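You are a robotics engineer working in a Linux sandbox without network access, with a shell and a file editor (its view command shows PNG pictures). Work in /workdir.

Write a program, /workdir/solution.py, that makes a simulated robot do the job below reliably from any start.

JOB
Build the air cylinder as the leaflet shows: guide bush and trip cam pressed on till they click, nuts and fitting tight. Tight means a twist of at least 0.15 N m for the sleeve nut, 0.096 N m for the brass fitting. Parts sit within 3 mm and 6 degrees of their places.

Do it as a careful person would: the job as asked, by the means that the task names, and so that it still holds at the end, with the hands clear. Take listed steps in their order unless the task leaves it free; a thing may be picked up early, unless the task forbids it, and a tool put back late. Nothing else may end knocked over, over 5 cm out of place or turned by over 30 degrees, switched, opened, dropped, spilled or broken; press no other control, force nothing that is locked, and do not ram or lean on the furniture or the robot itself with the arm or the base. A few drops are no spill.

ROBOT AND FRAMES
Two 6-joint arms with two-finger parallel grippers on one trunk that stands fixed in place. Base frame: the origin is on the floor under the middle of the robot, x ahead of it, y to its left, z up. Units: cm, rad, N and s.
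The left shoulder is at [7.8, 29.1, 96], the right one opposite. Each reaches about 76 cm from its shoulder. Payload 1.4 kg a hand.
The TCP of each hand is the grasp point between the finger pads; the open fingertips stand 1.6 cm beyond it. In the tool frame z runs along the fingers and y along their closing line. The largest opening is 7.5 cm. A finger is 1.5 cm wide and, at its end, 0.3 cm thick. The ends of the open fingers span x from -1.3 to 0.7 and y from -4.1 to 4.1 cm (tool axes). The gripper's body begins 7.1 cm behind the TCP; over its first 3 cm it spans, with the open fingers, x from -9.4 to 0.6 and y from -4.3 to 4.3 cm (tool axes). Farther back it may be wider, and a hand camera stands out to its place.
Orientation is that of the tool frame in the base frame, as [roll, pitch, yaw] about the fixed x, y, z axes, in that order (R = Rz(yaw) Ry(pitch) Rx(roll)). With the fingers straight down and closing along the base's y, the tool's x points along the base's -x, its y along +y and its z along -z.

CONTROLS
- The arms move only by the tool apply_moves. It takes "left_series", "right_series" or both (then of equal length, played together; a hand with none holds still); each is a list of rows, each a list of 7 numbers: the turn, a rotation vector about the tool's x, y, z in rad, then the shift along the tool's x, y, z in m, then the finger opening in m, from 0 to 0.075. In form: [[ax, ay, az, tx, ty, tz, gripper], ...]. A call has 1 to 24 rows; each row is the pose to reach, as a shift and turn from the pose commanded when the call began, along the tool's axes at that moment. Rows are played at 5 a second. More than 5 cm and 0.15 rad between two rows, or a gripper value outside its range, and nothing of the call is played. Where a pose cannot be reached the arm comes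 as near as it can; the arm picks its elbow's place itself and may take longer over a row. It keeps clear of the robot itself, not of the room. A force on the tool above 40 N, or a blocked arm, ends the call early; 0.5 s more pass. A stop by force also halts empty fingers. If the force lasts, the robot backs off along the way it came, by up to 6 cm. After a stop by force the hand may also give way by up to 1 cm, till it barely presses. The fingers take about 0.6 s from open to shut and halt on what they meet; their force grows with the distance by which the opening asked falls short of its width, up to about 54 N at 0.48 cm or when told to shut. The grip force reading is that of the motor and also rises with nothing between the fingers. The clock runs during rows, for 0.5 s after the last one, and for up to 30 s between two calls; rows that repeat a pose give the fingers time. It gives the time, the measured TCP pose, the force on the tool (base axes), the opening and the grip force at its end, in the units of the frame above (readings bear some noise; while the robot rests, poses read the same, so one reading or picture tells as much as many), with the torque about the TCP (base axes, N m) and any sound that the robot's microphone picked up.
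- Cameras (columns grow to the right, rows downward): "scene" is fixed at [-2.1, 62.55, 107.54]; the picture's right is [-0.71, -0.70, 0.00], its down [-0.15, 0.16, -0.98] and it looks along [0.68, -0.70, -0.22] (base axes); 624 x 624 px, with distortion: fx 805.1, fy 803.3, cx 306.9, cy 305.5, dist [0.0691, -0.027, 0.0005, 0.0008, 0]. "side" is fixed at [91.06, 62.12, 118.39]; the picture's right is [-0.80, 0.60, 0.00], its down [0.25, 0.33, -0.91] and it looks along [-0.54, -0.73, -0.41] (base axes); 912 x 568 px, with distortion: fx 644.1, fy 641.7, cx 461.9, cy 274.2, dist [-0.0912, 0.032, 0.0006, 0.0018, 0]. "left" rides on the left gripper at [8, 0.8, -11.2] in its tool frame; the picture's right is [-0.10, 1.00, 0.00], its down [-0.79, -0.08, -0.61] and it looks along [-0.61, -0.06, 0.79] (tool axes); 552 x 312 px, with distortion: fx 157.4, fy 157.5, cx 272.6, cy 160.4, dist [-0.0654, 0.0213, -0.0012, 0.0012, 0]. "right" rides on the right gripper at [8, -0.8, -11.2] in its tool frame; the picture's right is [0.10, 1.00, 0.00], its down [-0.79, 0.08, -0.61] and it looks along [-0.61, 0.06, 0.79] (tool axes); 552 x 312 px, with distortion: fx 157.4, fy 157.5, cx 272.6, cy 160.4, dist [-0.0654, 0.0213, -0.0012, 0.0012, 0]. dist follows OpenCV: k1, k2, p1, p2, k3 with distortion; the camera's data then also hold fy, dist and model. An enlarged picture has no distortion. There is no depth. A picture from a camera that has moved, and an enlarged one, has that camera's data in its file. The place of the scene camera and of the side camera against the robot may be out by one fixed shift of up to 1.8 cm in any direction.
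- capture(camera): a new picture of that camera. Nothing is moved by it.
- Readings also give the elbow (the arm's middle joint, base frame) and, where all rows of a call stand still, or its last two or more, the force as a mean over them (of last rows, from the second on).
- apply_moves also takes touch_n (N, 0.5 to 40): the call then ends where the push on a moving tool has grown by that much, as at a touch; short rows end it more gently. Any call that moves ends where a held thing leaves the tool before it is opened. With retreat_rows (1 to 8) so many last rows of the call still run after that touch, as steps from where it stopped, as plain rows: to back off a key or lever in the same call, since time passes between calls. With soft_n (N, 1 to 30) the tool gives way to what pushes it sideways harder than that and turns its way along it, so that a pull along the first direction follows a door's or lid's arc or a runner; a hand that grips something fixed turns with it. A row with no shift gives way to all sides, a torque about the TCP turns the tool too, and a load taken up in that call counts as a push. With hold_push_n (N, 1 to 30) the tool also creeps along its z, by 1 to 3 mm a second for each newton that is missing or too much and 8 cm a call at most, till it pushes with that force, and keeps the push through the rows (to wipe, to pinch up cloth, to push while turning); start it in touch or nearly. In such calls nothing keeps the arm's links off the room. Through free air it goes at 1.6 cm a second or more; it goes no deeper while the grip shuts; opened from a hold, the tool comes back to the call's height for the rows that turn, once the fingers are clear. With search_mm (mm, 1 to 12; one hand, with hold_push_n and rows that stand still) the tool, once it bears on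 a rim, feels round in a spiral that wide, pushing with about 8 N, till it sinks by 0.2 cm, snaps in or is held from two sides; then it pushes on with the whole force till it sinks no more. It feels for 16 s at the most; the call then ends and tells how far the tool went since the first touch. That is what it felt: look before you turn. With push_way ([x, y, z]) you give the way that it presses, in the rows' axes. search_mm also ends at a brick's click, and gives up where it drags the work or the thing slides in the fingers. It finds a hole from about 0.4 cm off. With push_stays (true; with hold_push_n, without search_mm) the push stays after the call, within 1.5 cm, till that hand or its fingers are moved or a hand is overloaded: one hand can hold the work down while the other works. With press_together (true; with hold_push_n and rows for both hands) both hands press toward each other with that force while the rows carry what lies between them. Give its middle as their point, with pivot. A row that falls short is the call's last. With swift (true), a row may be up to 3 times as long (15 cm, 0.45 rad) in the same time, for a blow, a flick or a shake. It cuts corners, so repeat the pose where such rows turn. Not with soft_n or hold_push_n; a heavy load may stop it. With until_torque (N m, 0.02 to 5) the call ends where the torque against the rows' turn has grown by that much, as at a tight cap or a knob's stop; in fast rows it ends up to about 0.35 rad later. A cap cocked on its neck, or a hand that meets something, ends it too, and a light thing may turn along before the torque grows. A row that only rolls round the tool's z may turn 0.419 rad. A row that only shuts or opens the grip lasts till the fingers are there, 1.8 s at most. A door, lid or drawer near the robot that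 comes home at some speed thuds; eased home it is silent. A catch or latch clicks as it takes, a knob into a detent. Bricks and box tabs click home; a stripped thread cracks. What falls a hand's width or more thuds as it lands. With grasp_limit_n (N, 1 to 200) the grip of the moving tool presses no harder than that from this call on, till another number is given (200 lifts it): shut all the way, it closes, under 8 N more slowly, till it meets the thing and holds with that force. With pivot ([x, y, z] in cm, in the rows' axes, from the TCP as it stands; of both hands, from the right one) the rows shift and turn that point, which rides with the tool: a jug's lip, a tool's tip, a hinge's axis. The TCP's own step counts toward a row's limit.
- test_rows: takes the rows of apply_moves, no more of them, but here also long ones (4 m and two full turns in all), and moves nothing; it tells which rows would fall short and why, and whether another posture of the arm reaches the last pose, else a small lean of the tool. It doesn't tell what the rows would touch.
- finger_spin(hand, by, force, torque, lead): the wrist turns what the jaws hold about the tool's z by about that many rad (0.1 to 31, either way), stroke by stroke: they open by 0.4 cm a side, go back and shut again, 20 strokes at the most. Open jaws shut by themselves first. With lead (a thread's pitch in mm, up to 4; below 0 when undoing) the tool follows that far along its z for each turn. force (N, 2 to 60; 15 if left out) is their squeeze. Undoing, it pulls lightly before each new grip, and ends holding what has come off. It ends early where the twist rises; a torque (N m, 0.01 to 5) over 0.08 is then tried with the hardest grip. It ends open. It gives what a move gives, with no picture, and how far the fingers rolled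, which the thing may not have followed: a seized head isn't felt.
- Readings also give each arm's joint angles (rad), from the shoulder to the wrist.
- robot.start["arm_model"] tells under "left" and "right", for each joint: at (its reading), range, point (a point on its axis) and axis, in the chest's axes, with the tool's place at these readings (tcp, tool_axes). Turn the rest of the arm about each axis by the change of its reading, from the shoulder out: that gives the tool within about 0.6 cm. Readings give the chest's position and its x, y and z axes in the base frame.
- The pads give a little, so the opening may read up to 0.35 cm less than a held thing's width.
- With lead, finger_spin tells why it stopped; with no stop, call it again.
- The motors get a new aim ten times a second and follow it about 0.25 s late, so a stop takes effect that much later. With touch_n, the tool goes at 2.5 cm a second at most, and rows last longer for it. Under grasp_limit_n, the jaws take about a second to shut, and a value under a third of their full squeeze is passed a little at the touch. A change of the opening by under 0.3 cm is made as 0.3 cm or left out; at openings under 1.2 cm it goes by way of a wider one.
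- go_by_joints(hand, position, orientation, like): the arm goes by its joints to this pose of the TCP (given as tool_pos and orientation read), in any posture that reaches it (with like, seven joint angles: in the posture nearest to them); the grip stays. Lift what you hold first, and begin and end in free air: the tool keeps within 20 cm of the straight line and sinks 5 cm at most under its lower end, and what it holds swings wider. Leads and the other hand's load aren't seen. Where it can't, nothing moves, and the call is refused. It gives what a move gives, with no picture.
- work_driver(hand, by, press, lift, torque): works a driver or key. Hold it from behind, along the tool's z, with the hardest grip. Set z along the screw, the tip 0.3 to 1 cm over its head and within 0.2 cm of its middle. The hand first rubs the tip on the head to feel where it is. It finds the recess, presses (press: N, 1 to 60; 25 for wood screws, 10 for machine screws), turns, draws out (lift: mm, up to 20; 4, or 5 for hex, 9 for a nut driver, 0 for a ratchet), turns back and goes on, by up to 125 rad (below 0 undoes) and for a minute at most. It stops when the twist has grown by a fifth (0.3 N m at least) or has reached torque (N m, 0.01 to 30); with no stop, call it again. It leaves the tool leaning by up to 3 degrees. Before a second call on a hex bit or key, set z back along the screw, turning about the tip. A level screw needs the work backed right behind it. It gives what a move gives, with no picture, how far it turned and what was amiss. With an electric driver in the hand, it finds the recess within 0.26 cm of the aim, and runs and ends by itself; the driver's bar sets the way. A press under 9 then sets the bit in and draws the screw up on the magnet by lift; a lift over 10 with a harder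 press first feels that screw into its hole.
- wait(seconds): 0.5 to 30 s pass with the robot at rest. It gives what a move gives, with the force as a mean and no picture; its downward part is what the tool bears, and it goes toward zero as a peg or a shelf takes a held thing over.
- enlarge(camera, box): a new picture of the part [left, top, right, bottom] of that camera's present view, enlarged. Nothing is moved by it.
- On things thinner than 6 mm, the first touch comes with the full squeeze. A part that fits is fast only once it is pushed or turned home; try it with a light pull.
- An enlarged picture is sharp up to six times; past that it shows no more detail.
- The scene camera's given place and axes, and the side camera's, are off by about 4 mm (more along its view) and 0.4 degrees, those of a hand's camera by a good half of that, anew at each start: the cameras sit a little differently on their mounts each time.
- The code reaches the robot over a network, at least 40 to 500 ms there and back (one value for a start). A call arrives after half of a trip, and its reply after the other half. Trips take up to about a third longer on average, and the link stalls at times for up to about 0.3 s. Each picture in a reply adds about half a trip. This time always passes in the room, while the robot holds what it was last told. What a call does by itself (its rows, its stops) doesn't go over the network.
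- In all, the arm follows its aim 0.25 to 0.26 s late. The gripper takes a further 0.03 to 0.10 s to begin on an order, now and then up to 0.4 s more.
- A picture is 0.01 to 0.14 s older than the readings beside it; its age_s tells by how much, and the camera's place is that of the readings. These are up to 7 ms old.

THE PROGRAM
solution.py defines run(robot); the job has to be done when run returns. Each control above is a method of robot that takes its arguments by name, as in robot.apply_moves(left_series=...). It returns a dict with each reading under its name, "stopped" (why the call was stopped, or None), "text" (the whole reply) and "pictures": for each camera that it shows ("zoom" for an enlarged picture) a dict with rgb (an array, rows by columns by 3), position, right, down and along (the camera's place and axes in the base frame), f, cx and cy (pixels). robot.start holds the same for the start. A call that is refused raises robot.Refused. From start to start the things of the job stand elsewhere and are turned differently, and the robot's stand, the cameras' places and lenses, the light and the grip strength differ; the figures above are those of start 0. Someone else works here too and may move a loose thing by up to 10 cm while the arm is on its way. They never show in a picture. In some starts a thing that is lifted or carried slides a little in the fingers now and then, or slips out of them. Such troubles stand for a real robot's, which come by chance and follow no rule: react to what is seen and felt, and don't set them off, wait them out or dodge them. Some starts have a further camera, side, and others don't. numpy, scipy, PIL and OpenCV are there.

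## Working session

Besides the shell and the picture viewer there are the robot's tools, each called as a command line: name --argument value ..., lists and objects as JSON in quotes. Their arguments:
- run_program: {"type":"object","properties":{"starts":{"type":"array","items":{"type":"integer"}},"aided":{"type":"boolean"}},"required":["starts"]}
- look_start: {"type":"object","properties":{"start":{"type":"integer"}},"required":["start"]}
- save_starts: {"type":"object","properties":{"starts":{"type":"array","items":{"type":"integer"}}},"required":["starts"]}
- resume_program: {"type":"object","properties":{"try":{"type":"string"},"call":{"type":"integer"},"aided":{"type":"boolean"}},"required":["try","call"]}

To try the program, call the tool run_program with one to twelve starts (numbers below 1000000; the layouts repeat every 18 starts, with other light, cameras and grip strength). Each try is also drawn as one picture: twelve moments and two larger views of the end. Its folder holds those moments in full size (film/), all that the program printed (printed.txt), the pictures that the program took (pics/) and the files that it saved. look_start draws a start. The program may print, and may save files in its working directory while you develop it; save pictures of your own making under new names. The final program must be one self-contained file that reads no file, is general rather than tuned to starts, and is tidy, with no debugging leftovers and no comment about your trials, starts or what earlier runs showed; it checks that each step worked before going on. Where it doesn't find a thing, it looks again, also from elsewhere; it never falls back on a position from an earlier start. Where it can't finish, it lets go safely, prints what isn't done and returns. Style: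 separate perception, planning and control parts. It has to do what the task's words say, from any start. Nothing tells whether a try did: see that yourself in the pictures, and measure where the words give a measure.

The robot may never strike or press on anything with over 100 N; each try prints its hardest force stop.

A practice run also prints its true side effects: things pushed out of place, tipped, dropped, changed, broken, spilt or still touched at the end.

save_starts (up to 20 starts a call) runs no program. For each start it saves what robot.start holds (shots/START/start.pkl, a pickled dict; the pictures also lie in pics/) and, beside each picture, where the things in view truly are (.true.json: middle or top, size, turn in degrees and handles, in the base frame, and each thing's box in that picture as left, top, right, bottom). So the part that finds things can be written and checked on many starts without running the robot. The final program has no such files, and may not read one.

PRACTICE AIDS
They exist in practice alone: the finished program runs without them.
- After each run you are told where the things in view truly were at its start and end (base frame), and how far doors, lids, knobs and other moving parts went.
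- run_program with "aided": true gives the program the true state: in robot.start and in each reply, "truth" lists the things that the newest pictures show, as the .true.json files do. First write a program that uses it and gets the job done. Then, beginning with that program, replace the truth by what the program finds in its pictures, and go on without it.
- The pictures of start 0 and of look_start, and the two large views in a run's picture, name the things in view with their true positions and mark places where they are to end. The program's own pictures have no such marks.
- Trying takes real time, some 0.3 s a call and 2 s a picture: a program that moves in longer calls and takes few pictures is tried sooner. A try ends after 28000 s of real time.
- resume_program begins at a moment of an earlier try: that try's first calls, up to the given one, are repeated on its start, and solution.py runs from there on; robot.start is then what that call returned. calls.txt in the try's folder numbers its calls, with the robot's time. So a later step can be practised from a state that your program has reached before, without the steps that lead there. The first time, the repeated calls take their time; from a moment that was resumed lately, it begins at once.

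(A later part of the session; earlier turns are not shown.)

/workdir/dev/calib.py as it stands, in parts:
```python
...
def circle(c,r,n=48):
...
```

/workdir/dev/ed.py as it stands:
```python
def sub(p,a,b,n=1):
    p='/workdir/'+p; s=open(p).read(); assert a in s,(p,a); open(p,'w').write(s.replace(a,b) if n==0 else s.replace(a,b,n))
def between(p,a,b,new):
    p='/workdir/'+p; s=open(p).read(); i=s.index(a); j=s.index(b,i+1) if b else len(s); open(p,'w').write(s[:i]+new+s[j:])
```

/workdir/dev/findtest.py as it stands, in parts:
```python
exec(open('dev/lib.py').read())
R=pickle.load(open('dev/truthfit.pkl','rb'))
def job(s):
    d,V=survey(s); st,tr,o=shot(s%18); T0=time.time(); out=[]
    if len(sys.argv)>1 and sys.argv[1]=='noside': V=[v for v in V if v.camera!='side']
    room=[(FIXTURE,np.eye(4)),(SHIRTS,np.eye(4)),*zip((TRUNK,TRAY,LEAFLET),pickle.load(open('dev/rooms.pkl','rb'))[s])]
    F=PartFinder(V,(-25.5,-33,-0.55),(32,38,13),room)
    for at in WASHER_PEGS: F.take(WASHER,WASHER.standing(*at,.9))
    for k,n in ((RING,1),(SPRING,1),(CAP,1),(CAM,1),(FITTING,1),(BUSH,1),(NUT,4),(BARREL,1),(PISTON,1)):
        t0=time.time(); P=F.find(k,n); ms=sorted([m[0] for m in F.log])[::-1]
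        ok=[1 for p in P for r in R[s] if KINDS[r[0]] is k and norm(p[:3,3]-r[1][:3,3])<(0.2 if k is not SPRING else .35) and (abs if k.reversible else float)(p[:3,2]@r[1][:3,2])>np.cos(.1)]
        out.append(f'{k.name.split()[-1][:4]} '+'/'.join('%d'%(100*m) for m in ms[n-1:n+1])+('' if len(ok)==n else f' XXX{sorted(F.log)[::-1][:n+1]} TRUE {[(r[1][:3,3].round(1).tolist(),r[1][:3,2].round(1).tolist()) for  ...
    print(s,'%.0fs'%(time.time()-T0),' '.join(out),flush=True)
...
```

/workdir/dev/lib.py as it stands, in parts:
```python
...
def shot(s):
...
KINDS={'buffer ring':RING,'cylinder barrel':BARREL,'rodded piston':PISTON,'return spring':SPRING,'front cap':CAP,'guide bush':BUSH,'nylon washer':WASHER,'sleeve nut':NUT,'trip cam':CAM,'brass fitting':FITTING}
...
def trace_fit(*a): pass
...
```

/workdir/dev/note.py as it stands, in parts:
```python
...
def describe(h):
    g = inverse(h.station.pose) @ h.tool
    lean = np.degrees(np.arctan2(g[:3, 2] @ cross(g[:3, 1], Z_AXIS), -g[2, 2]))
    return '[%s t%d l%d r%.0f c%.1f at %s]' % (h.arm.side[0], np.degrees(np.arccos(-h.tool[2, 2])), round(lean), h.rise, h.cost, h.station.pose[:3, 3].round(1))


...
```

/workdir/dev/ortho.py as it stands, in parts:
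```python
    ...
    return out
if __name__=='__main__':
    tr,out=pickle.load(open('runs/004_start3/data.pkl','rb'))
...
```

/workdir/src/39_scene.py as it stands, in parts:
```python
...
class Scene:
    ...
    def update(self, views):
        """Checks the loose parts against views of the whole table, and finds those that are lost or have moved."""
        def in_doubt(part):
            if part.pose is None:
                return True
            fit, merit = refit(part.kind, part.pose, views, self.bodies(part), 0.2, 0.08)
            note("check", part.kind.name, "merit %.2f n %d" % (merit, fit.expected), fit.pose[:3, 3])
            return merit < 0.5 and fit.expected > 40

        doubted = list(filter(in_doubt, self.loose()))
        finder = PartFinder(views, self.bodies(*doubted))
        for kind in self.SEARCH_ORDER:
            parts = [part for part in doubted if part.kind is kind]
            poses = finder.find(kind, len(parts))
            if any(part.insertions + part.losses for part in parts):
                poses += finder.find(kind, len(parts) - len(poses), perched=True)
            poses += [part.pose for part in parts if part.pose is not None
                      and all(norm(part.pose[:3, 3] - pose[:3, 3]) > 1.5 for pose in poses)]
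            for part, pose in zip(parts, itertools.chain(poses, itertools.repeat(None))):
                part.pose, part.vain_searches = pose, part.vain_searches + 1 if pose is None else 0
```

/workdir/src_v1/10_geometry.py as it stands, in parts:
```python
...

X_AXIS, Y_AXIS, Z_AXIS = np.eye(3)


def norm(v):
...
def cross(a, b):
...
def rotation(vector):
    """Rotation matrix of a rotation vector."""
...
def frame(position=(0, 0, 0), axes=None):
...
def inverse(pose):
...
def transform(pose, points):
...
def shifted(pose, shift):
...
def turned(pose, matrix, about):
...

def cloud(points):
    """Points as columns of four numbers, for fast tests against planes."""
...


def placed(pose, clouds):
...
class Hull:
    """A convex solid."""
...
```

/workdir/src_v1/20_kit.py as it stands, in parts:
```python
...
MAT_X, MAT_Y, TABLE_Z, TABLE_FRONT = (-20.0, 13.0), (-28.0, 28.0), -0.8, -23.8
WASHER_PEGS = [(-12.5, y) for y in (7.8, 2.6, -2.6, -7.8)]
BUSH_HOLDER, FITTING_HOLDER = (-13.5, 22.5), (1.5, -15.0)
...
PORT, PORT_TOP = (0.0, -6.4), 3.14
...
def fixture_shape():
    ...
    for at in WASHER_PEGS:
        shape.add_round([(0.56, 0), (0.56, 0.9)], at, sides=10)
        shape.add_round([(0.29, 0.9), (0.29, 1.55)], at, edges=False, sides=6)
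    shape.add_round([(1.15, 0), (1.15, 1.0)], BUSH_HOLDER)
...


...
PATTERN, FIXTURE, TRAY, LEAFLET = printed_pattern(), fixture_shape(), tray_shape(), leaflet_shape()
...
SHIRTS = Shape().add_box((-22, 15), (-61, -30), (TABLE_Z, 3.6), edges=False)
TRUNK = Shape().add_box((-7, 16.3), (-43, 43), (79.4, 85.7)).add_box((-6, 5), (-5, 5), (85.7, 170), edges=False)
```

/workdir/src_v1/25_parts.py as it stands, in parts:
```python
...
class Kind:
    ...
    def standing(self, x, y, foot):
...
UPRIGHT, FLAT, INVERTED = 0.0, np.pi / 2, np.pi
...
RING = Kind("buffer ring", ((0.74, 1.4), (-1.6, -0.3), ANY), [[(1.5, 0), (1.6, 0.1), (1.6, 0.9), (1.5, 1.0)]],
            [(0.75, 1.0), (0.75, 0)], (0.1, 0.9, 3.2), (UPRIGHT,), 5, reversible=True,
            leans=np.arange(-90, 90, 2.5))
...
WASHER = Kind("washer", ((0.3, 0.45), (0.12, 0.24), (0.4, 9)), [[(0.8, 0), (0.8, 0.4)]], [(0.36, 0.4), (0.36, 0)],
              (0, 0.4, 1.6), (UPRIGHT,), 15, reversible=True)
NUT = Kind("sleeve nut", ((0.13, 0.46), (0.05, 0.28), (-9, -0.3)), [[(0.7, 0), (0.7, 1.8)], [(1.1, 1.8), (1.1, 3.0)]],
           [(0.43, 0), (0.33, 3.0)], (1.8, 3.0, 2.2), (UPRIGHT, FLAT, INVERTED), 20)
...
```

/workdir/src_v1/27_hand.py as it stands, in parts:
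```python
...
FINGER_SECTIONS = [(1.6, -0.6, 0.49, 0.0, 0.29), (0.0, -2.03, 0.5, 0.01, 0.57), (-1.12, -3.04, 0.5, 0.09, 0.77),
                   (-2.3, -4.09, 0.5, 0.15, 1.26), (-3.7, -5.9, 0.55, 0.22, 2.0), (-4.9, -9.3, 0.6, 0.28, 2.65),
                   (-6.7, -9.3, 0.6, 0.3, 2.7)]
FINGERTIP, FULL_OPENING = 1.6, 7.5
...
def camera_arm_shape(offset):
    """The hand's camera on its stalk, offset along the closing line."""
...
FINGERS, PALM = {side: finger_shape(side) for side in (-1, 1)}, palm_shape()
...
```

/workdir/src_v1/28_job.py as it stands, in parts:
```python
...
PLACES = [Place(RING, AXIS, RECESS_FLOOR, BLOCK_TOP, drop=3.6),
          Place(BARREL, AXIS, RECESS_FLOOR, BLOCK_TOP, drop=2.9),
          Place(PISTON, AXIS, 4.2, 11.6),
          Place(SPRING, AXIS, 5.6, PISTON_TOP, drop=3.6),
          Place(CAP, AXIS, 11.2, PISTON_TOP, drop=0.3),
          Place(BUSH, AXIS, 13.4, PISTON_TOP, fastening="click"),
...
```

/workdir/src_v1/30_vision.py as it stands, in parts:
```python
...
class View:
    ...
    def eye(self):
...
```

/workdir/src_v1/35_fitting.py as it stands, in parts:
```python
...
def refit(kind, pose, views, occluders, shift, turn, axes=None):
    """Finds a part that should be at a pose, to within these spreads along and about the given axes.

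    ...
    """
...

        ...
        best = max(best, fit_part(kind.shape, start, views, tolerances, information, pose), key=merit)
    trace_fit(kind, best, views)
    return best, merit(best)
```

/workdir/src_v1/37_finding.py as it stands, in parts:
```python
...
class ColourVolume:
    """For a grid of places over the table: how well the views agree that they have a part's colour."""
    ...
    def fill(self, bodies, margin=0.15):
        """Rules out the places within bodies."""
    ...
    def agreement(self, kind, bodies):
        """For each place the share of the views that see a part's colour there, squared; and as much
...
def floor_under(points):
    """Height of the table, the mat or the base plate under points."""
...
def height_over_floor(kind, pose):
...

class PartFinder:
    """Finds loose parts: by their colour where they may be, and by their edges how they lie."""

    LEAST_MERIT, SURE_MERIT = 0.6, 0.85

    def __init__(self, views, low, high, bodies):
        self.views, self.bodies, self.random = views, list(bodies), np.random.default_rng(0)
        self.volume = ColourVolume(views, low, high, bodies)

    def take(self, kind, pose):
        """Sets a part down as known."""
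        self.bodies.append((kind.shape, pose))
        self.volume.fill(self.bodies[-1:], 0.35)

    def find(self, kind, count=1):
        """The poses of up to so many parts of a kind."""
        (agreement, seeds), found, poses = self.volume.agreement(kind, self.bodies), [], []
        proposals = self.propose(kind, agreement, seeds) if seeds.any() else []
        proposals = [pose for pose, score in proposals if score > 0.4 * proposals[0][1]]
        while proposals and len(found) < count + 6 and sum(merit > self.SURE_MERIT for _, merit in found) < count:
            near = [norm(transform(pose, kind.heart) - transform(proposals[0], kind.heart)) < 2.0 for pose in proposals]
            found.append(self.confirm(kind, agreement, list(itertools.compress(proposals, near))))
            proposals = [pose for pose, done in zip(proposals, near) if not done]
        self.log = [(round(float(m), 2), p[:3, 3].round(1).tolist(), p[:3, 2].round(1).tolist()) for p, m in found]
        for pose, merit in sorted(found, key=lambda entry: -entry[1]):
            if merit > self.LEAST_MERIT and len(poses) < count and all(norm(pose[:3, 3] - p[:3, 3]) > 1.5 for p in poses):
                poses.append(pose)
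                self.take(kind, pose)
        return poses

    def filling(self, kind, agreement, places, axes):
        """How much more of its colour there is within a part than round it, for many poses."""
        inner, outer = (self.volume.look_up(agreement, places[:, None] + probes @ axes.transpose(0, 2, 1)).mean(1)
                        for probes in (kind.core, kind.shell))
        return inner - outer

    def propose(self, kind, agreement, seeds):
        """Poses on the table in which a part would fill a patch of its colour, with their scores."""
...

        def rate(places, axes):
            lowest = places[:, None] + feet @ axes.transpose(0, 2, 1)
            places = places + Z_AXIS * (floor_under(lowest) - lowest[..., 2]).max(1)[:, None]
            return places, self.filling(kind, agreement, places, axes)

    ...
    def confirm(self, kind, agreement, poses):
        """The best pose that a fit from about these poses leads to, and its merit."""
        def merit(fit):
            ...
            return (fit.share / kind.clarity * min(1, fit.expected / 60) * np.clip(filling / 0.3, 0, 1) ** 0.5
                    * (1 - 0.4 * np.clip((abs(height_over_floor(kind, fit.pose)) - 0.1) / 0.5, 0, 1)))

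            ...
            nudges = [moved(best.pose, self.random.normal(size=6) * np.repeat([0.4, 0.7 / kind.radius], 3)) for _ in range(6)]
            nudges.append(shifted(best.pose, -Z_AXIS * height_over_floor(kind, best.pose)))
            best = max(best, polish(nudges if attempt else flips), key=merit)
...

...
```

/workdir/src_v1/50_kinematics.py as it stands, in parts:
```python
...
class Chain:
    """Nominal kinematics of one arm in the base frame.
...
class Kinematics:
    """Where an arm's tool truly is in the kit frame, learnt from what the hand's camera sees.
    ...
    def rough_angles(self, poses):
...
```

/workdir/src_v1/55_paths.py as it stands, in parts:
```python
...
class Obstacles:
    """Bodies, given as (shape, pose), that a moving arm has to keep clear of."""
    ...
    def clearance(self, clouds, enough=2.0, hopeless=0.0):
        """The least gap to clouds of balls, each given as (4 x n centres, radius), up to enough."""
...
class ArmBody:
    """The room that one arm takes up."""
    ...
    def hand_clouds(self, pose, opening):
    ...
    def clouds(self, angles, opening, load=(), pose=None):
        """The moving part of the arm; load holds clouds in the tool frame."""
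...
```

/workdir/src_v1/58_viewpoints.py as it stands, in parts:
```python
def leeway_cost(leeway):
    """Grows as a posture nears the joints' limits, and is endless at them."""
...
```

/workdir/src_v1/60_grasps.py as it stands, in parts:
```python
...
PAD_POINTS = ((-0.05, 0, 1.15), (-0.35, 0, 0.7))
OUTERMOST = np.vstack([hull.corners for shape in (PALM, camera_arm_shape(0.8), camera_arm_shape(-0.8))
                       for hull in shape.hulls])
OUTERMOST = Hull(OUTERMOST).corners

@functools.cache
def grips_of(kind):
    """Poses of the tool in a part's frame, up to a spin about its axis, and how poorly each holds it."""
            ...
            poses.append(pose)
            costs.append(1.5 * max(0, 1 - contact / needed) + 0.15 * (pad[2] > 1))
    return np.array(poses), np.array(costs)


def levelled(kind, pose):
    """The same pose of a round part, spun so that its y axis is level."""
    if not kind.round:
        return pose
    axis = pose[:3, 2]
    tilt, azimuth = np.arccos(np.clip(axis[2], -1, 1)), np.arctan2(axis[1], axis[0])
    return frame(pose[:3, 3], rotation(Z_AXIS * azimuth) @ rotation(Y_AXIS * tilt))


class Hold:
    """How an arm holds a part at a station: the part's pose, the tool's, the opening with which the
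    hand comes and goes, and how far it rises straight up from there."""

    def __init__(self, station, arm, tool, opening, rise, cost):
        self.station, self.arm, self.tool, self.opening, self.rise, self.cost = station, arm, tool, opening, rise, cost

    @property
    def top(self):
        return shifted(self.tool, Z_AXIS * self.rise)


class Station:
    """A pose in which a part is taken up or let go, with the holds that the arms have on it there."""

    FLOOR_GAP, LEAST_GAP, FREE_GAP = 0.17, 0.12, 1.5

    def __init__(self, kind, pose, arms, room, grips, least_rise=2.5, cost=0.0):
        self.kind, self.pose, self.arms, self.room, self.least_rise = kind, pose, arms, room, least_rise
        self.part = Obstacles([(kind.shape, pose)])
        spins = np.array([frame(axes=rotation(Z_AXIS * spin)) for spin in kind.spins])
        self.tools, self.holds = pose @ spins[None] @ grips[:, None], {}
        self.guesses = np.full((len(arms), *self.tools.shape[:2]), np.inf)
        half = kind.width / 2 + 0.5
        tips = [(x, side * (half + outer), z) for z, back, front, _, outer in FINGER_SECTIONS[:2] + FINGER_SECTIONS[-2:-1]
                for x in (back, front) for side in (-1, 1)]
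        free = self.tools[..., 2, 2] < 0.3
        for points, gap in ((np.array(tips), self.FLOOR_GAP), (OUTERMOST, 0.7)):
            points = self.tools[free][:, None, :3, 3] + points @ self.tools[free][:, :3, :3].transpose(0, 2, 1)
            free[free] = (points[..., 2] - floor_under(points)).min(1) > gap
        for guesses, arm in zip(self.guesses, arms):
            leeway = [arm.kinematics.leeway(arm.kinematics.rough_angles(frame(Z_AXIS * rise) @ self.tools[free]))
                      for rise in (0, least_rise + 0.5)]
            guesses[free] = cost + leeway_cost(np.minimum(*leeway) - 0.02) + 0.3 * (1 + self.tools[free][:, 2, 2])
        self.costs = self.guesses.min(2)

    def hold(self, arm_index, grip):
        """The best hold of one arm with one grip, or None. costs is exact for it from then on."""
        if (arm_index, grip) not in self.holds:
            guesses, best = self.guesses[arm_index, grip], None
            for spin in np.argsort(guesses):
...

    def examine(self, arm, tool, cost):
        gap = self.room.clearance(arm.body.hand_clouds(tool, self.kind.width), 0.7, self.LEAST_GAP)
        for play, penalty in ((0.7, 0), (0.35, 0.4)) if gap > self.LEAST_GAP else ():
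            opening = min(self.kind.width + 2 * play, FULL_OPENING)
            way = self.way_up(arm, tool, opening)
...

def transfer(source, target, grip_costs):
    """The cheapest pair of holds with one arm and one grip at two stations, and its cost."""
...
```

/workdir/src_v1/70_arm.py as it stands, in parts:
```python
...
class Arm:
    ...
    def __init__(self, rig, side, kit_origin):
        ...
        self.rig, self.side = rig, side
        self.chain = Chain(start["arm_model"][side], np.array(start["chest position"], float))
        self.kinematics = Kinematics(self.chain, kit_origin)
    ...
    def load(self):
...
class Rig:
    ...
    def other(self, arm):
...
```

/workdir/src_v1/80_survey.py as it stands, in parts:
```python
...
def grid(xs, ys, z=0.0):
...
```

```bash
cd /workdir && cat > /tmp/ed1.py <<'EOF'
exec(open('/workdir/dev/ed.py').read())
sub('src/20_kit.py','WASHER_PEGS = [(-12.5, y) for y in (7.8, 2.6, -2.6, -7.8)]','WASHER_PEGS, PEG_TOP = [(-12.5, y) for y in (7.8, 2.6, -2.6, -7.8)], 0.9')
sub('src/20_kit.py','[(0.56, 0), (0.56, 0.9)]','[(0.56, 0), (0.56, PEG_TOP)]')
sub('src/20_kit.py','[(0.29, 0.9), (0.29, 1.55)]','[(0.29, PEG_TOP), (0.29, 1.55)]')
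between('src/37_finding.py','class PartFinder:','    def filling(','''class PartFinder:
    """Finds loose parts: by their colour where they may be, and by their edges how they lie.

    It looks for them on the table, or else perched anywhere on the cylinder.
    """

    LEAST_MERIT, SURE_MERIT = 0.6, 0.85
    OVER_TABLE, ROUND_CYLINDER = ((-25.5, -33, -0.55), (32, 38, 13)), ((-6, -10, 1.65), (6, 6, 21))

    def __init__(self, views, bodies, perched=False):
        self.views, self.bodies, self.perched, self.random = views, list(bodies), perched, np.random.default_rng(0)
        self.volume = ColourVolume(views, *(self.ROUND_CYLINDER if perched else self.OVER_TABLE), bodies)

    def find(self, kind, count):
        """The poses of up to so many parts of a kind. Later searches take them as known."""
        (agreement, seeds), found, poses = self.volume.agreement(kind, self.bodies), [], []
        seeds = agreement if self.perched else seeds
        proposals = self.propose(kind, agreement, seeds) if seeds.any() else []
        proposals = [pose for pose, score in proposals if score > 0.4 * proposals[0][1]]
        while proposals and len(found) < count + 6 and sum(merit > self.SURE_MERIT for _, merit in found) < count:
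            near = [norm(transform(pose, kind.heart) - transform(proposals[0], kind.heart)) < 2.0 for pose in proposals]
            found.append(self.confirm(kind, agreement, list(itertools.compress(proposals, near))))
            proposals = [pose for pose, done in zip(proposals, near) if not done]
        note("find", kind.name, self.perched, trace_found(self, found))
        for pose, merit in sorted(found, key=lambda entry: -entry[1]):
            apart = all(norm(pose[:3, 3] - other[:3, 3]) > 1.5 for other in poses)
            if merit > self.LEAST_MERIT and len(poses) < count and apart:
                poses.append(pose)
                self.bodies.append((kind.shape, pose))
                self.volume.fill(self.bodies[-1:], 0.35)
        return poses

    def hover(self, kind, pose):
        """How far a pose is above where the part would lie."""
        return 0.0 if self.perched else height_over_floor(kind, pose)

''')
sub('src/37_finding.py','''            lowest = places[:, None] + feet @ axes.transpose(0, 2, 1)
            places = places + Z_AXIS * (floor_under(lowest) - lowest[..., 2]).max(1)[:, None]
''','''            if not self.perched:
                lowest = places[:, None] + feet @ axes.transpose(0, 2, 1)
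                places = places + Z_AXIS * (floor_under(lowest) - lowest[..., 2]).max(1)[:, None]
''')
sub('src/37_finding.py','np.clip((abs(height_over_floor(kind, fit.pose)) - 0.1)','np.clip((abs(self.hover(kind, fit.pose)) - 0.1)')
sub('src/37_finding.py','-Z_AXIS * height_over_floor(kind, best.pose)','-Z_AXIS * self.hover(kind, best.pose)')
between('src/39_scene.py','        finder = PartFinder(views','            poses += [part.pose','''        finder = PartFinder(views, self.bodies(*doubted))
        for kind in sorted({part.kind for part in doubted}, key=self.SEARCH_ORDER.index):
            parts = [part for part in doubted if part.kind is kind]
            poses = finder.find(kind, len(parts))
            if len(poses) < len(parts) and any(part.losses for part in parts):
                poses += PartFinder(views, finder.bodies, perched=True).find(kind, len(parts) - len(poses))
''')
sub('src/35_fitting.py','''    trace_fit(kind, best, views)
    return best, merit(best)
''','''    trace_fit(kind, best, views)
    return best, merit(best)


def likeliest(kind, poses, views, occluders, shift, turn):
    """Refits a part to poses, the most probable first, till one is plainly right. Gives a pose and its merit."""
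    found = []
    for pose in poses:
        fit, merit = refit(kind, pose, views, occluders, shift, turn)
        if not found or merit > found[-1][1] + 0.08:
            found.append((fit.pose, merit))
        if merit > 0.88:
            break
    return found[-1]
''')

# ---- grasps
between('src/60_grasps.py','class Hold:','    def hold(self, arm_index','''class Hold:
    """How an arm holds a part at a station: the tool's pose, the opening with which the hand comes and
    goes, and how far it rises straight up from there."""

    def __init__(self, station, arm, tool, opening, rise, cost):
        self.station, self.arm, self.tool = station, arm, tool
        self.opening, self.rise, self.cost = opening, rise, cost

    @property
    def top(self):
        return shifted(self.tool, Z_AXIS * self.rise)


def dislike(arm, tools):
    """The cost of tool poses that are much like those in which an arm has failed before."""
    costs = np.zeros(tools.shape[:-2])
    for pose in arm.shunned:
        near = np.linalg.norm(tools[..., :3, 3] - pose[:3, 3], axis=-1) < 3
        costs += near * 4 * np.maximum((tools[..., :3, :3] * pose[:3, :3]).sum((-1, -2)) - 2.6, 0)
    return costs


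def is_free(arm, tool, opening, room, gap, leeway=0.06):
    """Whether an arm reaches a pose of the tool and keeps a gap to the room there."""
    angles = arm.kinematics.rough_angles(tool)
    return (arm.kinematics.leeway(angles) > leeway
            and room.clearance(arm.body.clouds(angles, opening, pose=tool), gap + 0.1, gap) > gap)


class Station:
    """A pose in which a part is taken up or let go, with the holds that the arms have on it there.

    place is the Place that the pose leads to, if any.
    """

    FLOOR_GAP, LEAST_GAP, FREE_GAP = 0.17, 0.12, 1.5

    def __init__(self, kind, pose, arms, room, grips, least_rise=2.5, cost=0.0, place=None):
        self.kind, self.pose, self.arms, self.room = kind, pose, arms, room
        self.least_rise, self.place, self.part = least_rise, place, Obstacles([(kind.shape, pose)])
        spins = np.array([frame(axes=rotation(Z_AXIS * spin)) for spin in kind.spins])
        self.tools, self.holds = pose @ spins[None] @ grips[:, None], {}
        self.guesses = np.full((len(arms), *self.tools.shape[:2]), np.inf)
        tips = [(x, side * (kind.width / 2 + 0.5 + outer), z) for z, back, front, _, outer in
                FINGER_SECTIONS[:2] + FINGER_SECTIONS[-2:-1] for x in (back, front) for side in (-1, 1)]
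        free = self.tools[..., 2, 2] < 0.3
        for points, gap in ((np.array(tips), self.FLOOR_GAP), (OUTERMOST, 0.7)):
            points = self.tools[free][:, None, :3, 3] + points @ self.tools[free][:, :3, :3].transpose(0, 2, 1)
            free[free] = (points[..., 2] - floor_under(points)).min(1) > gap
        tools = self.tools[free]
        for guesses, arm in zip(self.guesses, arms):
            leeway = np.min([arm.kinematics.leeway(arm.kinematics.rough_angles(frame(Z_AXIS * rise) @ tools))
                             for rise in (0, least_rise + 0.5)], 0)
            guesses[free] = cost + leeway_cost(leeway - 0.02) + 0.3 * (1 + tools[:, 2, 2]) + dislike(arm, tools)
        self.costs = self.guesses.min(2)

''')
between('src/60_grasps.py','def transfer(',None,'''def cheapest_holds(stations, grip_costs):
    """The cheapest holds with one arm and one grip at all of the stations, and their cost."""
    best = np.inf, None
    while True:
        totals = sum(station.costs for station in stations) + grip_costs
        choice = np.unravel_index(totals.argmin(), totals.shape)
        if totals[choice] >= best[0] - 0.15:
            return best
        if all(station.hold(*choice) for station in stations[::-1]):
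            holds = [station.hold(*choice) for station in stations]
            best = min(best, (sum(hold.cost for hold in holds) + grip_costs[choice[1]], holds), key=lambda pair: pair[0])


class Carriage:
    """Plans how a part gets to its place, if need be by setting it down and taking it anew."""

    REGRIP_COST, GRAZE = 3.0, 0.22

    def __init__(self, place, arms, bodies):
        self.place, self.kind, self.arms, self.room = place, place.kind, arms, Obstacles(bodies)

    def goals(self, arms, grips):
        drops = [drop for drop in (0, 0.3, 0.6, 0.9, 1.5, 2.2, 2.9, 3.6) if drop <= self.place.drop]
        return [Station(self.kind, shifted(self.place.rest, Z_AXIS * drop), arms, self.room, grips,
                        max(2.5, self.place.depth + 1.5 - drop), 0.8 * drop, self.place) for drop in drops]

    def free_spots(self, count):
        """Places on the mat, well apart, with the most room round them."""
        spots = grid(np.arange(MAT_X[0] + 4, MAT_X[1] - 3, 1.5), np.arange(MAT_Y[0] + 4, MAT_Y[1] - 3, 1.5))
        columns = [cloud([spot + Z_AXIS * z for z in (0.6, 4, 8)]) for spot in spots]
        room, chosen = np.array([self.room.clearance([(column, 0)], 7.0) for column in columns]), []
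        while len(chosen) < count and room.max() > min(self.kind.radius, 4.0) + 1.2:
            chosen.append(spots[room.argmax()])
            room[np.linalg.norm(spots - chosen[-1], axis=1) < 9] = 0
        return chosen

    def rests(self, arms, grips):
        stations = []
        for spot, rest in itertools.product(self.free_spots(6), self.kind.rests):
            lying = 0 < rest < np.pi
            for azimuth in self.kind.SPINS[::2] if lying else [0] if self.kind.round else self.kind.SPINS[:6:2]:
                pose = frame(spot, rotation(Z_AXIS * azimuth) @ rotation(Y_AXIS * rest))
                pose = shifted(pose, -Z_AXIS * height_over_floor(self.kind, pose))
                corners = transform(pose, self.kind.corners)
                footing = np.linalg.norm(corners[corners[:, 2] < 0.05] - spot, axis=1).max()
                if not floor_under(corners).any() and self.room.clearance(placed(pose, self.kind.clouds), 1.1) > 1:
                    cost = 0.1 if lying else max(0.0, 0.3 * self.kind.height / footing - 0.7)
                    lift = Z_AXIS * self.GRAZE * (self.kind is WASHER)
                    stations.append(Station(self.kind, shifted(pose, lift), arms, self.room, grips, cost=cost))
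        if self.kind is RING:
            stations.append(Station(RING, RING.standing(0, PORT[1] + 0.2, PORT_TOP), arms, self.room, grips))
        return stations

    def first_move(self, pose):
        """The holds with which to take the part from a pose and to set it down, or None.

        Where there is no other way, the first is planned as if the part lay a little higher, so that
        the fingertips will graze what it lies on.
        """
        grips, grip_costs = grips_of(self.kind)
        flips, goals = [np.eye(4), FLIP][:1 + self.kind.reversible], self.goals(self.arms, grips)
        for lift in (0, self.GRAZE):
            starts = [Station(self.kind, shifted(levelled(self.kind, pose @ flip), Z_AXIS * lift), self.arms,
                              self.room, grips) for flip in flips]
            cost, holds = self.search(starts, [], goals, grip_costs)
            if cost > self.REGRIP_COST + 1.5:
                cost, holds = self.search(starts, self.rests(self.arms, grips), goals, grip_costs)
            if holds:
                note("PLAN", self.kind.name, "%.1f" % cost, *map(describe, holds))
                return holds
        return None

    def from_hand(self, arm, to_place=True):
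        """The hold with which to set down what an arm holds: in its place if it can be, else on the mat; or None."""
        grips = inverse(arm.held_pose)[None]
        for stations in (self.goals, self.rests)[not to_place:]:
            holds = list(filter(None, (station.hold(0, 0) for station in stations([arm], grips))))
            if holds:
                return min(holds, key=lambda hold: hold.cost)
        return None

    def search(self, starts, rests, goals, grip_costs):
        """Shortest way through the stations; a step is examined only once it lies on the best way."""
        stations, steps = starts + rests + goals, {}
        first_rest, first_goal = len(starts), len(starts + rests)
        lengths = np.full((len(stations),) * 2, np.inf)
        while True:
            costs = np.array([station.costs for station in stations])
            for a in range(first_rest if steps else first_goal):
                lengths[a, first_rest:] = (costs[a] + costs[first_rest:] + grip_costs).min((1, 2))
            lengths[:first_goal, first_goal:] = (costs[:first_goal, None] + costs[first_goal:] + grip_costs).min((2, 3))
            for step, (cost, _) in steps.items():
                lengths[step] = cost
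            totals, before, _ = dijkstra(lengths + self.REGRIP_COST, indices=range(first_rest),
                                         return_predecessors=True, min_only=True)
            way = [first_goal + int(totals[first_goal:].argmin())]
            if totals[way[0]] > 4 * self.REGRIP_COST + 15:
                return np.inf, None
            while before[way[0]] >= 0:
                way.insert(0, before[way[0]])
            unknown = [step for step in zip(way, way[1:]) if step not in steps]
            if not unknown:
                trace_way(self, [steps[step][1] for step in zip(way, way[1:])])
                return totals[way[-1]] - self.REGRIP_COST, steps[way[0], way[1]][1]
            a, b = unknown[0] if unknown[0][0] < first_rest else unknown[-1]
            steps[a, b] = cheapest_holds([stations[a], stations[b]], grip_costs)
''')
sub('src/10_geometry.py','''def cloud(points):''','''def grid(xs, ys, zs=(0,)):
    return np.array(list(itertools.product(xs, ys, zs)), float)


def cloud(points):''')
sub('src/10_geometry.py','X_AXIS, Y_AXIS, Z_AXIS = np.eye(3)\n','X_AXIS, Y_AXIS, Z_AXIS = np.eye(3)\nFLIP = np.diag([1.0, -1, -1, 1])\n')
EOF
python /tmp/ed1.py
cat > src/62_turning.py <<'EOF'


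# =============================================================================================
# Planning: pressing and screwing
# =============================================================================================

def firm_grips(kind):
    grips, costs = grips_of(kind)
    return grips[costs < 0.45], costs[costs < 0.45]


def pressing_hold(place, arms, bodies):
    """The hold with which to press a part home from where it rests, or None."""
    grips, grip_costs = firm_grips(place.kind)
    holds = cheapest_holds([Station(place.kind, place.rest, arms, Obstacles(bodies), grips)], grip_costs)[1]
    return holds and holds[0]


def longest_run(flags):
    """The indices of the longest run of true flags round a circle."""
    order = (np.arange(len(flags)) + np.argmin(flags)) % len(flags)
    return max((list(run) for flag, run in itertools.groupby(order, key=flags.__getitem__) if flag), key=len, default=[])


class Stroke:
    """A way to screw a part on: the hold to come and go by, the opening between the grips, and the
    angles about the part's axis, from the hold, at which the tool starts and ends."""

    PLAY, GAP = 0.45, 0.2

    def __init__(self, hold, start, end):
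        self.hold, self.start, self.end = hold, start, end
        self.opening = hold.station.kind.width + 2 * self.PLAY


def best_stroke(place, height, arms, bodies):
    """The longest stroke with a firm grip on a part that stands up to a height above its place, or None."""
    kind, room, (grips, grip_costs) = place.kind, Obstacles(bodies), firm_grips(place.kind)
    seat = Station(kind, place.pose, arms, room, grips, least_rise=height - 0.5)
    entry = Station(kind, shifted(place.pose, Z_AXIS * height), arms, room, grips[:1])
    opening, step, reached = kind.width + 2 * Stroke.PLAY, kind.spins[1], np.isfinite(seat.guesses)
    weights = np.array([1 / (1 + grip_costs + 0.5 * dislike(arm, seat.tools).max(1)) for arm in arms])

    def widened(hold, angle, way):
        for _ in range(3):
            tool = turned(hold.tool, rotation(Z_AXIS * (angle + way * step / 4)), place.pose[:3, 3])
            if all(is_free(hold.arm, shifted(tool, -Z_AXIS * sink), opening, room, Stroke.GAP) for sink in (0, height)):
                angle += way * step / 4
        return angle

    best, best_worth, hopes = None, 0.0, reached.sum(2) * weights
    for choice in zip(*np.unravel_index(np.argsort(-hopes, axis=None), hopes.shape)):
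        if hopes[choice] <= best_worth * 1.05:
            break
        arm, tools = arms[choice[0]], seat.tools[choice[1]]
        run = longest_run([flag and is_free(arm, tool, opening, room, Stroke.GAP)
                           for flag, tool in zip(reached[choice], tools)])
        if len(run) > 1 and len(run) * weights[choice] > best_worth:
            for index in np.argsort(np.abs(np.arange(len(run)) - len(run) / 2)):
                hold = entry.examine(arm, shifted(tools[run[index]], Z_AXIS * height), 0)
                if hold:
                    best, best_worth = (hold, (len(run) - 1 - index) * step, -index * step), len(run) * weights[choice]
                    break
    return best and Stroke(best[0], widened(best[0], best[1], 1), widened(best[0], best[2], -1))
EOF
cat >> dev/lib.py <<'EOF'
def trace_way(c,w): c.log=w
def trace_found(f,found):
    f.log=[(round(float(m),2),p[:3,3].round(1).tolist(),p[:3,2].round(1).tolist()) for p,m in found]; return f.log
EOF
cat > dev/plantest.py <<'EOF'
exec(open('dev/lib.py').read())
R=pickle.load(open('dev/truthfit.pkl','rb')); ROOMS=pickle.load(open('dev/rooms.pkl','rb'))
def note(*a): pass
class FakeArm:
    def __init__(s,st,side,o):
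        s.side=side; s.chain=Chain(st['arm_model'][side],np.array(st['chest position'],float)); s.kinematics=Kinematics(s.chain,o); s.body=ArmBody(s.kinematics,np.copysign(.8,s.chain.base[1])); s.shunned=[]
def describe(h):
    g=inverse(h.station.pose)@h.tool; lean=np.degrees(np.arctan2(g[:3,2]@cross(g[:3,1],Z_AXIS),-g[2,2]))
    return '%s t%d l%d r%.0f c%.1f'%(h.arm.side[0],np.degrees(np.arccos(-h.tool[2,2])),round(lean),h.rise,h.cost)
V=os.environ.get("V")
def job(s):
    st,tr,o=shot(s%18); arms=[FakeArm(st,h,o) for h in('left','right')]; out=[]
    room=[(FIXTURE,np.eye(4)),(SHIRTS,np.eye(4)),*zip((TRUNK,TRAY,LEAFLET),ROOMS[s])]
    parts=[[KINDS[r[0]],r[1],None] for r in R[s]]; T0=time.time()
    bodies=lambda p: room+[(q[0].shape,q[1]) for q in parts if q is not p]
    def stroke(p,pl,h):
        t0=time.time(); S=best_stroke(pl,h,arms,bodies(p))
        return ' <NO STROKE>' if not S else ' <%.1f %s%s>'%(S.start-S.end,describe(S.hold).split(' l')[0].replace(' ',''),' %.0fs'%(time.time()-t0) if V else '')
    for i,pl in enumerate(PLACES[:int(os.environ.get("N",99))]):
        p=min((p for p in parts if p[0] is pl.kind and not p[2]),key=lambda p:norm(p[1][:3,3]-pl.pose[:3,3])); t0=time.time()
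        C=Carriage(pl,arms,bodies(p)); h=C.first_move(p[1])
        d=pl.kind.name.split()[-1][:4]+(' NONE' if not h else ' %.1f'%sum(a.cost+b.cost for a,b in C.log)+('' if len(C.log)==1 else 'x%d'%len(C.log))+' t%d'%np.degrees(np.arccos(-C.log[-1][1].tool[2,2])))
        if h:
            drop=C.log[-1][1].station.pose[2,3]-pl.rest[2,3]
            if drop>0.01: d+=' d%.1f'%drop
            if h[0].station.pose[2,3]-p[1][2,3]>0.1: d+=' GRAZE'
        if h and V: d+=' %.0fs '%(time.time()-t0)+' | '.join(describe(a)+' > '+describe(b) for a,b in C.log)
        if pl.twist: d+=stroke(p,pl,pl.travel)
        elif pl.travel:
            H=pressing_hold(pl,arms,bodies(p)); d+=' <press %s>'%(describe(H) if H else 'NONE')
        p[1],p[2]=pl.pose,pl
        if i==13:
            d+=' TIGHTEN'+''.join(stroke(q,q[2],0.15) for q in parts if q[0] is NUT)
        out.append(d+('\n' if V else ''))
    print(s%18,'x%d'%o[0],'%.0fs'%(time.time()-T0),', '.join(out),flush=True)
if __name__=='__main__':
  import multiprocessing as mp
  with mp.Pool(2) as p: p.map(job,[int(a) for a in sys.argv[1:]] or range(18,36),1)
EOF
python - <<'EOF'
exec(open('/workdir/dev/ed.py').read())
between('src/80_survey.py','def grid(','class Surveyor','')
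EOF
export OMP_NUM_THREADS=1 OPENBLAS_NUM_THREADS=1; time V=1 python dev/plantest.py 18 19
```

```text
0 x59 31s ring 5.6x2 t62 d1.5 7s r t50 l50 r2 c0.1 > r t50 l50 r2 c1.4 | r t62 l63 r10 c1.4 > r t62 l63 r12 c2.7
, barr 3.3 t50 d2.9 4s l t49 l50 r2 c0.1 > l t50 l50 r10 c3.2
, pist 0.3 t59 0s l t60 l60 r2 c0.2 > l t59 l60 r12 c0.1
, spri 4.4 t59 d2.2 2s l t60 l60 r10 c1.6 > l t59 l60 r10 c2.7
, cap 0.7 t50 0s l t50 l50 r2 c0.1 > l t50 l50 r7 c0.6
, bush 1.2 t50 0s l t50 l50 r6 c0.1 > l t50 l50 r5 c1.1 <press l t90 l90 r6 c1.6>
, wash 3.2 t50 d0.6 0s l t49 l50 r2 c1.2 > l t50 l50 r4 c2.0
, wash 3.2 t50 d0.6 0s r t50 l50 r2 c1.2 > r t50 l50 r4 c2.0
, wash 2.3 t50 d0.6 1s l t49 l50 r2 c1.2 > l t50 l50 r4 c1.1
, wash 2.3 t50 d0.6 1s r t50 l50 r2 c1.2 > r t50 l50 r4 c1.1
, nut 2.1 t100 0s r t9 l100 r6 c0.0 > r t100 l100 r4 c2.1 <0.9 rt50 1s>
, nut 0.6x2 t59 3s r t40 l130 r2 c0.1 > r t40 l130 r2 c0.2 | l t30 l60 r2 c0.1 > l t59 l60 r4 c0.2 <1.0 lt50 1s>
, nut 0.3 t90 0s r t0 l90 r2 c0.0 > r t90 l90 r4 c0.3 <2.2 lt90 0s>
, nut 0.4 t90 0s r t0 l90 r2 c0.0 > r t90 l90 r4 c0.4 <1.8 rt59 1s> TIGHTEN <0.9 rt50 1s> <2.2 lt90 0s> <1.0 lt50 1s> <1.8 rt59 0s>
, cam 0.9x2 t59 4s l t32 l-90 r2 c0.1 > l t0 l-90 r2 c0.1 | l t30 l60 r2 c0.1 > l t59 l60 r2 c0.5 <press l t50 l50 r2 c1.1>
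, fitt 0.2 t59 0s r t29 l60 r2 c0.0 > r t59 l60 r6 c0.2 <0.9 rt59 1s>

1 x39 77s ring 2.3 t47 d0.9 13s r t19 l-47 r16 c0.0 > r t47 l-47 r12 c2.3
, barr 1.9 t20 d1.5 10s r t19 l20 r2 c0.0 > r t20 l20 r12 c1.9
, pist 0.0 t20 0s r t20 l20 r4 c0.0 > r t20 l20 r12 c0.0
, spri 2.8 t29 d2.9 10s l t29 l30 r4 c0.0 > l t29 l30 r10 c2.7
, cap 0.1x2 t20 2s l t8 l-20 r16 c0.0 > l t19 l-20 r2 c0.0 | l t20 l20 r2 c0.0 > l t20 l20 r7 c0.1
, bush 1.3 t20 1s l t19 l-20 r2 c0.0 > l t20 l-20 r5 c1.3 <press r t19 l-20 r6 c1.4>
, wash 2.2 t10 d0.6 4s r t6 l10 r2 c1.1 > r t10 l10 r4 c1.1
, wash 2.1 t9 d0.6 3s r t11 l-10 r4 c1.1 > r t9 l-10 r4 c1.0
, wash 2.1 t9 d0.6 6s r t7 l-10 r2 c1.1 > r t9 l-10 r4 c1.0
, wash 2.2 t10 d0.6 4s r t11 l10 r6 c1.1 > r t10 l10 r4 c1.1
, nut 0.2 t40 0s l t50 l-40 r2 c0.1 > l t40 l-40 r4 c0.1 <2.7 rt40 1s>
, nut 0.2 t70 0s r t19 l-70 r2 c0.0 > r t70 l-70 r4 c0.2 <3.3 rt29 1s>
, nut NONE <3.7 rt20 1s>
, nut 0.7 t80 0s r t9 l80 r2 c0.4 > r t80 l80 r4 c0.2 <3.5 rt29 1s> TIGHTEN <3.8 rt20 1s> <2.8 rt40 1s> <3.4 rt29 1s> <3.5 rt29 1s>
, cam 1.8 t29 5s r t8 l-30 r16 c0.0 > r t29 l-30 r2 c1.8 <press l t20 l20 r2 c0.9>
, fitt 0.4x2 t59 2s r t2 l90 r2 c0.0 > r t0 l90 r2 c0.1 | r t30 l60 r2 c0.1 > r t59 l60 r6 c0.2 <1.1 rt19 2s>

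real	1m18.291s
user	1m46.407s
sys	0m2.206s
```

```bash
cd /workdir && cat > /tmp/t1.py <<'EOF'
import sys; sys.argv=['x']
exec(open('dev/plantest.py').read().split("if __name__")[0])
s=19
st,tr,o=shot(s%18); arms=[FakeArm(st,h,o) for h in('left','right')]
room=[(FIXTURE,np.eye(4)),(SHIRTS,np.eye(4)),*zip((TRUNK,TRAY,LEAFLET),ROOMS[s])]
parts=[[KINDS[r[0]],r[1],None] for r in R[s]]
bodies=lambda p: room+[(q[0].shape,q[1]) for q in parts if q is not p]
for i,pl in enumerate(PLACES[:13]):
    p=min((p for p in parts if p[0] is pl.kind and not p[2]),key=lambda p:norm(p[1][:3,3]-pl.pose[:3,3]))
    if i==12: break
    p[1],p[2]=pl.pose,pl
print([ (q[1][:3,3],q[1][:3,2]) for q in parts if q[0] is NUT], o, ROOMS[s][0][:3,3])
C=Carriage(pl,arms,bodies(p)); grips,gc=grips_of(NUT)
S=Station(NUT,levelled(NUT,p[1]),arms,C.room,grips)
print(np.isfinite(S.guesses).sum((1,2)), cheapest_holds([S],gc)[0])
G=C.goals(arms,grips)[0]; print(cheapest_holds([G],gc)[0])
print(height_over_floor(NUT,p[1]))
for a in range(2):
  for g in range(len(grips)):
    h=S.hold(a,g)
    if h: print(describe(h),gc[g],end='; ')
EOF
export OMP_NUM_THREADS=1 OPENBLAS_NUM_THREADS=1; python /tmp/t1.py
```

```text
[(array([-21.341,   2.472,   0.238]), array([ 0.168, -0.986,  0.013])), (array([ 2.2 ,  2.2 , 15.07]), array([0., 0., 1.])), (array([ 2.2 , -2.2 , 15.07]), array([0., 0., 1.])), (array([  8.734, -24.761,   1.084]), array([ 0.987, -0.163,  0.009]))] [39.1 -4.  74.8] [-39.349   3.798 -74.717]
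[0 0] inf
0.10784346358608357
-0.035038900375366167
```

```bash
cd /workdir && cat > /tmp/ed2.py <<'EOF'
exec(open('/workdir/dev/ed.py').read())
sub('src/60_grasps.py','''            costs.append(1.5 * max(0, 1 - contact / needed) + 0.15 * (pad[2] > 1))
    return np.array(poses), np.array(costs)
''','''            costs.append(1.5 * max(0, 1 - contact / needed) + 0.15 * (pad[2] > 1))
    if FLAT in kind.rests and kind.height < FULL_OPENING - 1.2:
        for side, pad in itertools.product((-1, 1), PAD_POINTS):
            end_to_end = rotation(X_AXIS * side * np.pi / 2)
            poses.append(frame(-end_to_end @ pad, end_to_end))
            costs.append(1.0)
    return np.array(poses), np.array(costs)


def grip_width(kind, grips):
    """How wide a part is between the fingers, for one or many poses of the tool in its frame."""
    return np.where(np.abs(grips[..., 2, 1]) > 0.7, kind.height, kind.width)
''')
sub('src/60_grasps.py','''        self.opening, self.rise, self.cost = opening, rise, cost
''','''        self.opening, self.rise, self.cost = opening, rise, cost
        self.width = station.width_for(tool)
''')
between('src/60_grasps.py','        tips = [(x, side','        tools = self.tools[free]','''        free = self.tools[..., 2, 2] < 0.3
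        tools, halves = self.tools[free], (grip_width(kind, grips)[:, None] * free)[free, None, None] / 2 + 0.5
        fingers = FINGER_CORNERS + halves * np.sign(FINGER_CORNERS) * Y_AXIS
        gaps = []
        for corners, gap in ((fingers, self.FLOOR_GAP), (PALM_CORNERS, 0.7)):
            corners = tools[:, None, :3, 3] + corners @ tools[:, :3, :3].transpose(0, 2, 1)
            gaps.append((corners[..., 2] - floor_under(corners)).min(1) - gap)
        free[free] = np.minimum(*gaps) > 0
''')
between('src/60_grasps.py','OUTERMOST = np.vstack','@functools','''FINGER_CORNERS = np.array([(x, side * outer, z) for z, back, front, _, outer in FINGER_SECTIONS
                           for x in (back, front) for side in (-1, 1)])
PALM_CORNERS = Hull(np.vstack([hull.corners for shape in (PALM, camera_arm_shape(0.8), camera_arm_shape(-0.8))
                               for hull in shape.hulls])).corners


''')
sub('src/60_grasps.py','''    def examine(self, arm, tool, cost):
        gap = self.room.clearance(arm.body.hand_clouds(tool, self.kind.width), 0.7, self.LEAST_GAP)
''','''    def width_for(self, tool):
        return float(grip_width(self.kind, inverse(self.pose) @ tool))

    def examine(self, arm, tool, cost):
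        width = self.width_for(tool)
        gap = self.room.clearance(arm.body.hand_clouds(tool, width), 0.7, self.LEAST_GAP)
''')
sub('src/60_grasps.py','min(self.kind.width + 2 * play','min(width + 2 * play')
sub('src/62_turning.py','hold.station.kind.width + 2','hold.width + 2')
EOF
python /tmp/ed2.py; export OMP_NUM_THREADS=1 OPENBLAS_NUM_THREADS=1; time python dev/plantest.py
```

```text
< truncated: earlier output is in /tmp/bash_jobs.1000/2743c27a7132/stdout >
0.2 t59 <2.7 rt10> TIGHTEN <3.1 rt40> <2.7 rt10> <2.7 rt40> <2.9 rt29>, cam 0.9 t20 <press r t20 l20 r2 c0.9>, fitt 1.6 t59 <1.2 rt19>
7 x44 71s ring 4.8x2 t47 d0.9, barr 2.7 t29 d2.9, pist 0.1 t40, spri 2.8 t29 d2.9, cap 0.1 t20, bush 1.2 t50 <press r t19 l-20 r6 c1.4>, wash 2.4 t20 d0.6, wash 2.2 t10 d0.6, wash 2.1 t9 d0.6, wash 2.2 t10 d0.6, nut 1.6 t90 <2.9 rt40>, nut 0.8 t70 <3.1 rt29>, nut 1.0 t90 <3.1 rt40>, nut 0.2 t70 <2.7 rt10> TIGHTEN <2.7 rt10> <3.1 rt40> <3.2 rt29> <2.9 rt40>, cam 0.8 t29 <press r t20 l20 r2 c0.9>, fitt 1.0 t59 <1.2 rt19>
9 x49 56s ring 5.0x2 t44 d0.9, barr 2.6 t40 d2.9, pist 0.1 t40, spri 2.8 t29 d2.9, cap 0.4 t29, bush 1.2 t50 <press r t40 l-40 r6 c1.5>, wash 2.6 t29 d0.6, wash 2.6 t29 d0.6, wash 2.5 t19 d0.6, wash 2.3 t20 d0.6, nut 0.4x2 t59 <2.3 rt40>, nut 0.5 t59 <2.6 rt40>, nut 0.4 t90 <2.2 lt40>, nut 0.2 t70 <2.2 rt29> TIGHTEN <2.2 rt10> <2.3 rt40> <2.2 lt29> <2.6 rt40>, cam 0.8 t29 <press l t40 l40 r2 c1.0>, fitt 0.4 t49 <1.2 rt59>
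10 x44 77s ring 5.9x3 t42 d0.9, barr 2.7 t29 d2.9, pist 0.1 t29, spri 2.2 t20 d2.2, cap 0.6 t40, bush 1.0 t19 <press r t19 l-20 r6 c1.4>, wash 2.4 t20 d0.6, wash 2.3 t19 d0.6, wash 2.2 t9 d0.6, wash 2.2 t10 d0.6, nut 0.5x2 t59 <2.4 rt29>, nut 0.2 t59 <2.9 rt29>, nut 0.2 t59 <2.9 rt40>, nut 1.0 t80 <2.7 rt10> TIGHTEN <2.7 rt10> <3.0 rt29> <2.7 rt40> <3.0 rt40>, cam 1.3 t20 <press r t20 l20 r2 c0.9>, fitt 0.4 t49 <1.2 rt19>
11 x54 40s ring 6.0x2 t62 d1.5, barr 2.6 t40 d2.9, pist 0.2 t50, spri 2.4 t40 d1.5, cap NONE, bush 1.2 t50 <press l t90 l90 r6 c1.6>, wash 2.8 t40 d0.6, wash 3.1 t40 d0.6, wash 2.3 t50 d0.6, wash 2.3 t50 d0.6, nut 2.6 t49 <1.4 rt40>, nut 0.3 t59 <1.9 rt40>, nut 0.6x2 t59 <2.2 lt80>, nut 0.2 t70 <2.0 rt40> TIGHTEN <2.0 rt40> <2.1 rt40> <2.2 lt80> <1.4 rt40>, cam 1.0 t40 <press r t40 l40 r2 c1.0>, fitt 0.4 t49 <1.0 rt59>
13 x59 38s ring 5.0x2 t47 d0.9, barr 3.8 t50 d2.9, pist 0.3 t59, spri 2.4 t40 d1.5, cap 0.6 t40, bush 2.4x2 t90 GRAZE <press l t90 l90 r6 c1.6>, wash 2.8 t40 d0.6, wash 3.2 t50 d0.6, wash 2.3 t50 d0.6, wash 2.3 t50 d0.6, nut 1.0x2 t80 <1.0 rt50>, nut 1.0 t90 <1.7 rt40>, nut 0.2 t40 <1.7 lt80>, nut 0.8 t59 <1.8 rt50> TIGHTEN <1.7 lt80> <1.2 rt50> <1.8 rt40> <1.6 rt59>, cam 1.0 t40 <press r t40 l40 r2 c1.0>, fitt 0.6x2 t49 GRAZE <0.8 rt59>
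12 x54 51s ring 5.6x2 t62 d1.5, barr 2.7 t40 d2.9, pist 0.1 t40, spri 2.4 t40 d1.5, cap 0.7 t40, bush 1.2 t50 <press r t90 l90 r6 c1.6>, wash 2.8 t40 d0.6, wash 2.8 t40 d0.6, wash 2.2 t50 d0.6, wash 2.3 t50 d0.6, nut 0.5x2 t59 <1.8 lt40>, nut 0.5x2 t70 <1.3 lt50>, nut 0.5x2 t59 <2.0 lt40>, nut 0.2 t59 <2.0 rt50> TIGHTEN <1.8 lt40> <1.3 lt50> <2.1 lt50> <2.0 rt40>, cam 0.6 t59 <press l t40 l40 r2 c1.0>, fitt 1.3x2 t59 GRAZE <1.0 rt59>
14 x44 46s ring 3.0 t65 d1.5, barr 3.3 t50 d2.9, pist 0.0 t20, spri 2.0 t20 d2.2, cap 0.7 t50, bush 1.2 t50 <press r t19 l-20 r6 c1.4>, wash 2.2 t10 d0.6, wash 2.2 t10 d0.6, wash 2.1 t0 d0.6, wash 2.1 t10 d0.6, nut 2.7 t59 <3.1 rt40>, nut 0.2 t70 <3.3 rt29>, nut 0.3 t90 <3.2 rt40>, nut 0.2 t59 <3.6 rt29> TIGHTEN <3.4 rt29> <3.1 rt40> <3.3 rt40> <3.6 rt29>, cam 0.9 t20 <press r t20 l20 r2 c0.9>, fitt 2.7 t59 <1.2 rt19>
16 x54 42s ring 6.2x3 t62 d1.5, barr 2.6 t40 d2.9, pist 0.1 t40, spri 2.4 t40 d1.5, cap 0.7 t40, bush 1.2 t50 <press r t90 l90 r6 c1.6>, wash 2.8 t40 d0.6, wash 2.8 t40 d0.6, wash 2.3 t50 d0.6, wash 2.6 t40 d0.6, nut 0.7x2 t59 <1.8 lt40>, nut 1.0 t49 <1.3 lt50>, nut 0.2 t70 <2.0 lt40>, nut 0.3 t80 <2.0 rt40> TIGHTEN <2.1 lt50> <2.0 rt40> <1.8 lt40> <1.3 lt50>, cam 1.0 t40 <press l t40 l40 r2 c1.0>, fitt 0.5x2 t59 <1.0 rt59>
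15 x44 86s ring 4.7x2 t42 d0.6, barr 2.4 t20 d2.9, pist 0.0 t20, spri 2.8 t29 d2.9, cap 0.2 t20, bush 3.0x2 t80 GRAZE <press l t19 l-20 r6 c1.4>, wash 2.4 t19 d0.6, wash 2.4 t20 d0.6, wash 2.2 t10 d0.6, wash 2.4 t29 d0.6, nut 1.2x2 t59 <2.7 lt40>, nut 0.4x2 t59 <2.2 lt29>, nut 0.2 t59 <3.0 lt40>, nut 0.2 t70 <2.7 rt10> TIGHTEN <3.0 lt40> <2.7 lt40> <2.2 lt29> <2.7 rt10>, cam 0.9 t20 <press l t20 l20 r2 c0.9>, fitt 0.9 t49 <1.0 rt19>
Still running in the background as job /tmp/bash_jobs.1000/2743c27a7132 (pid 5646).
```

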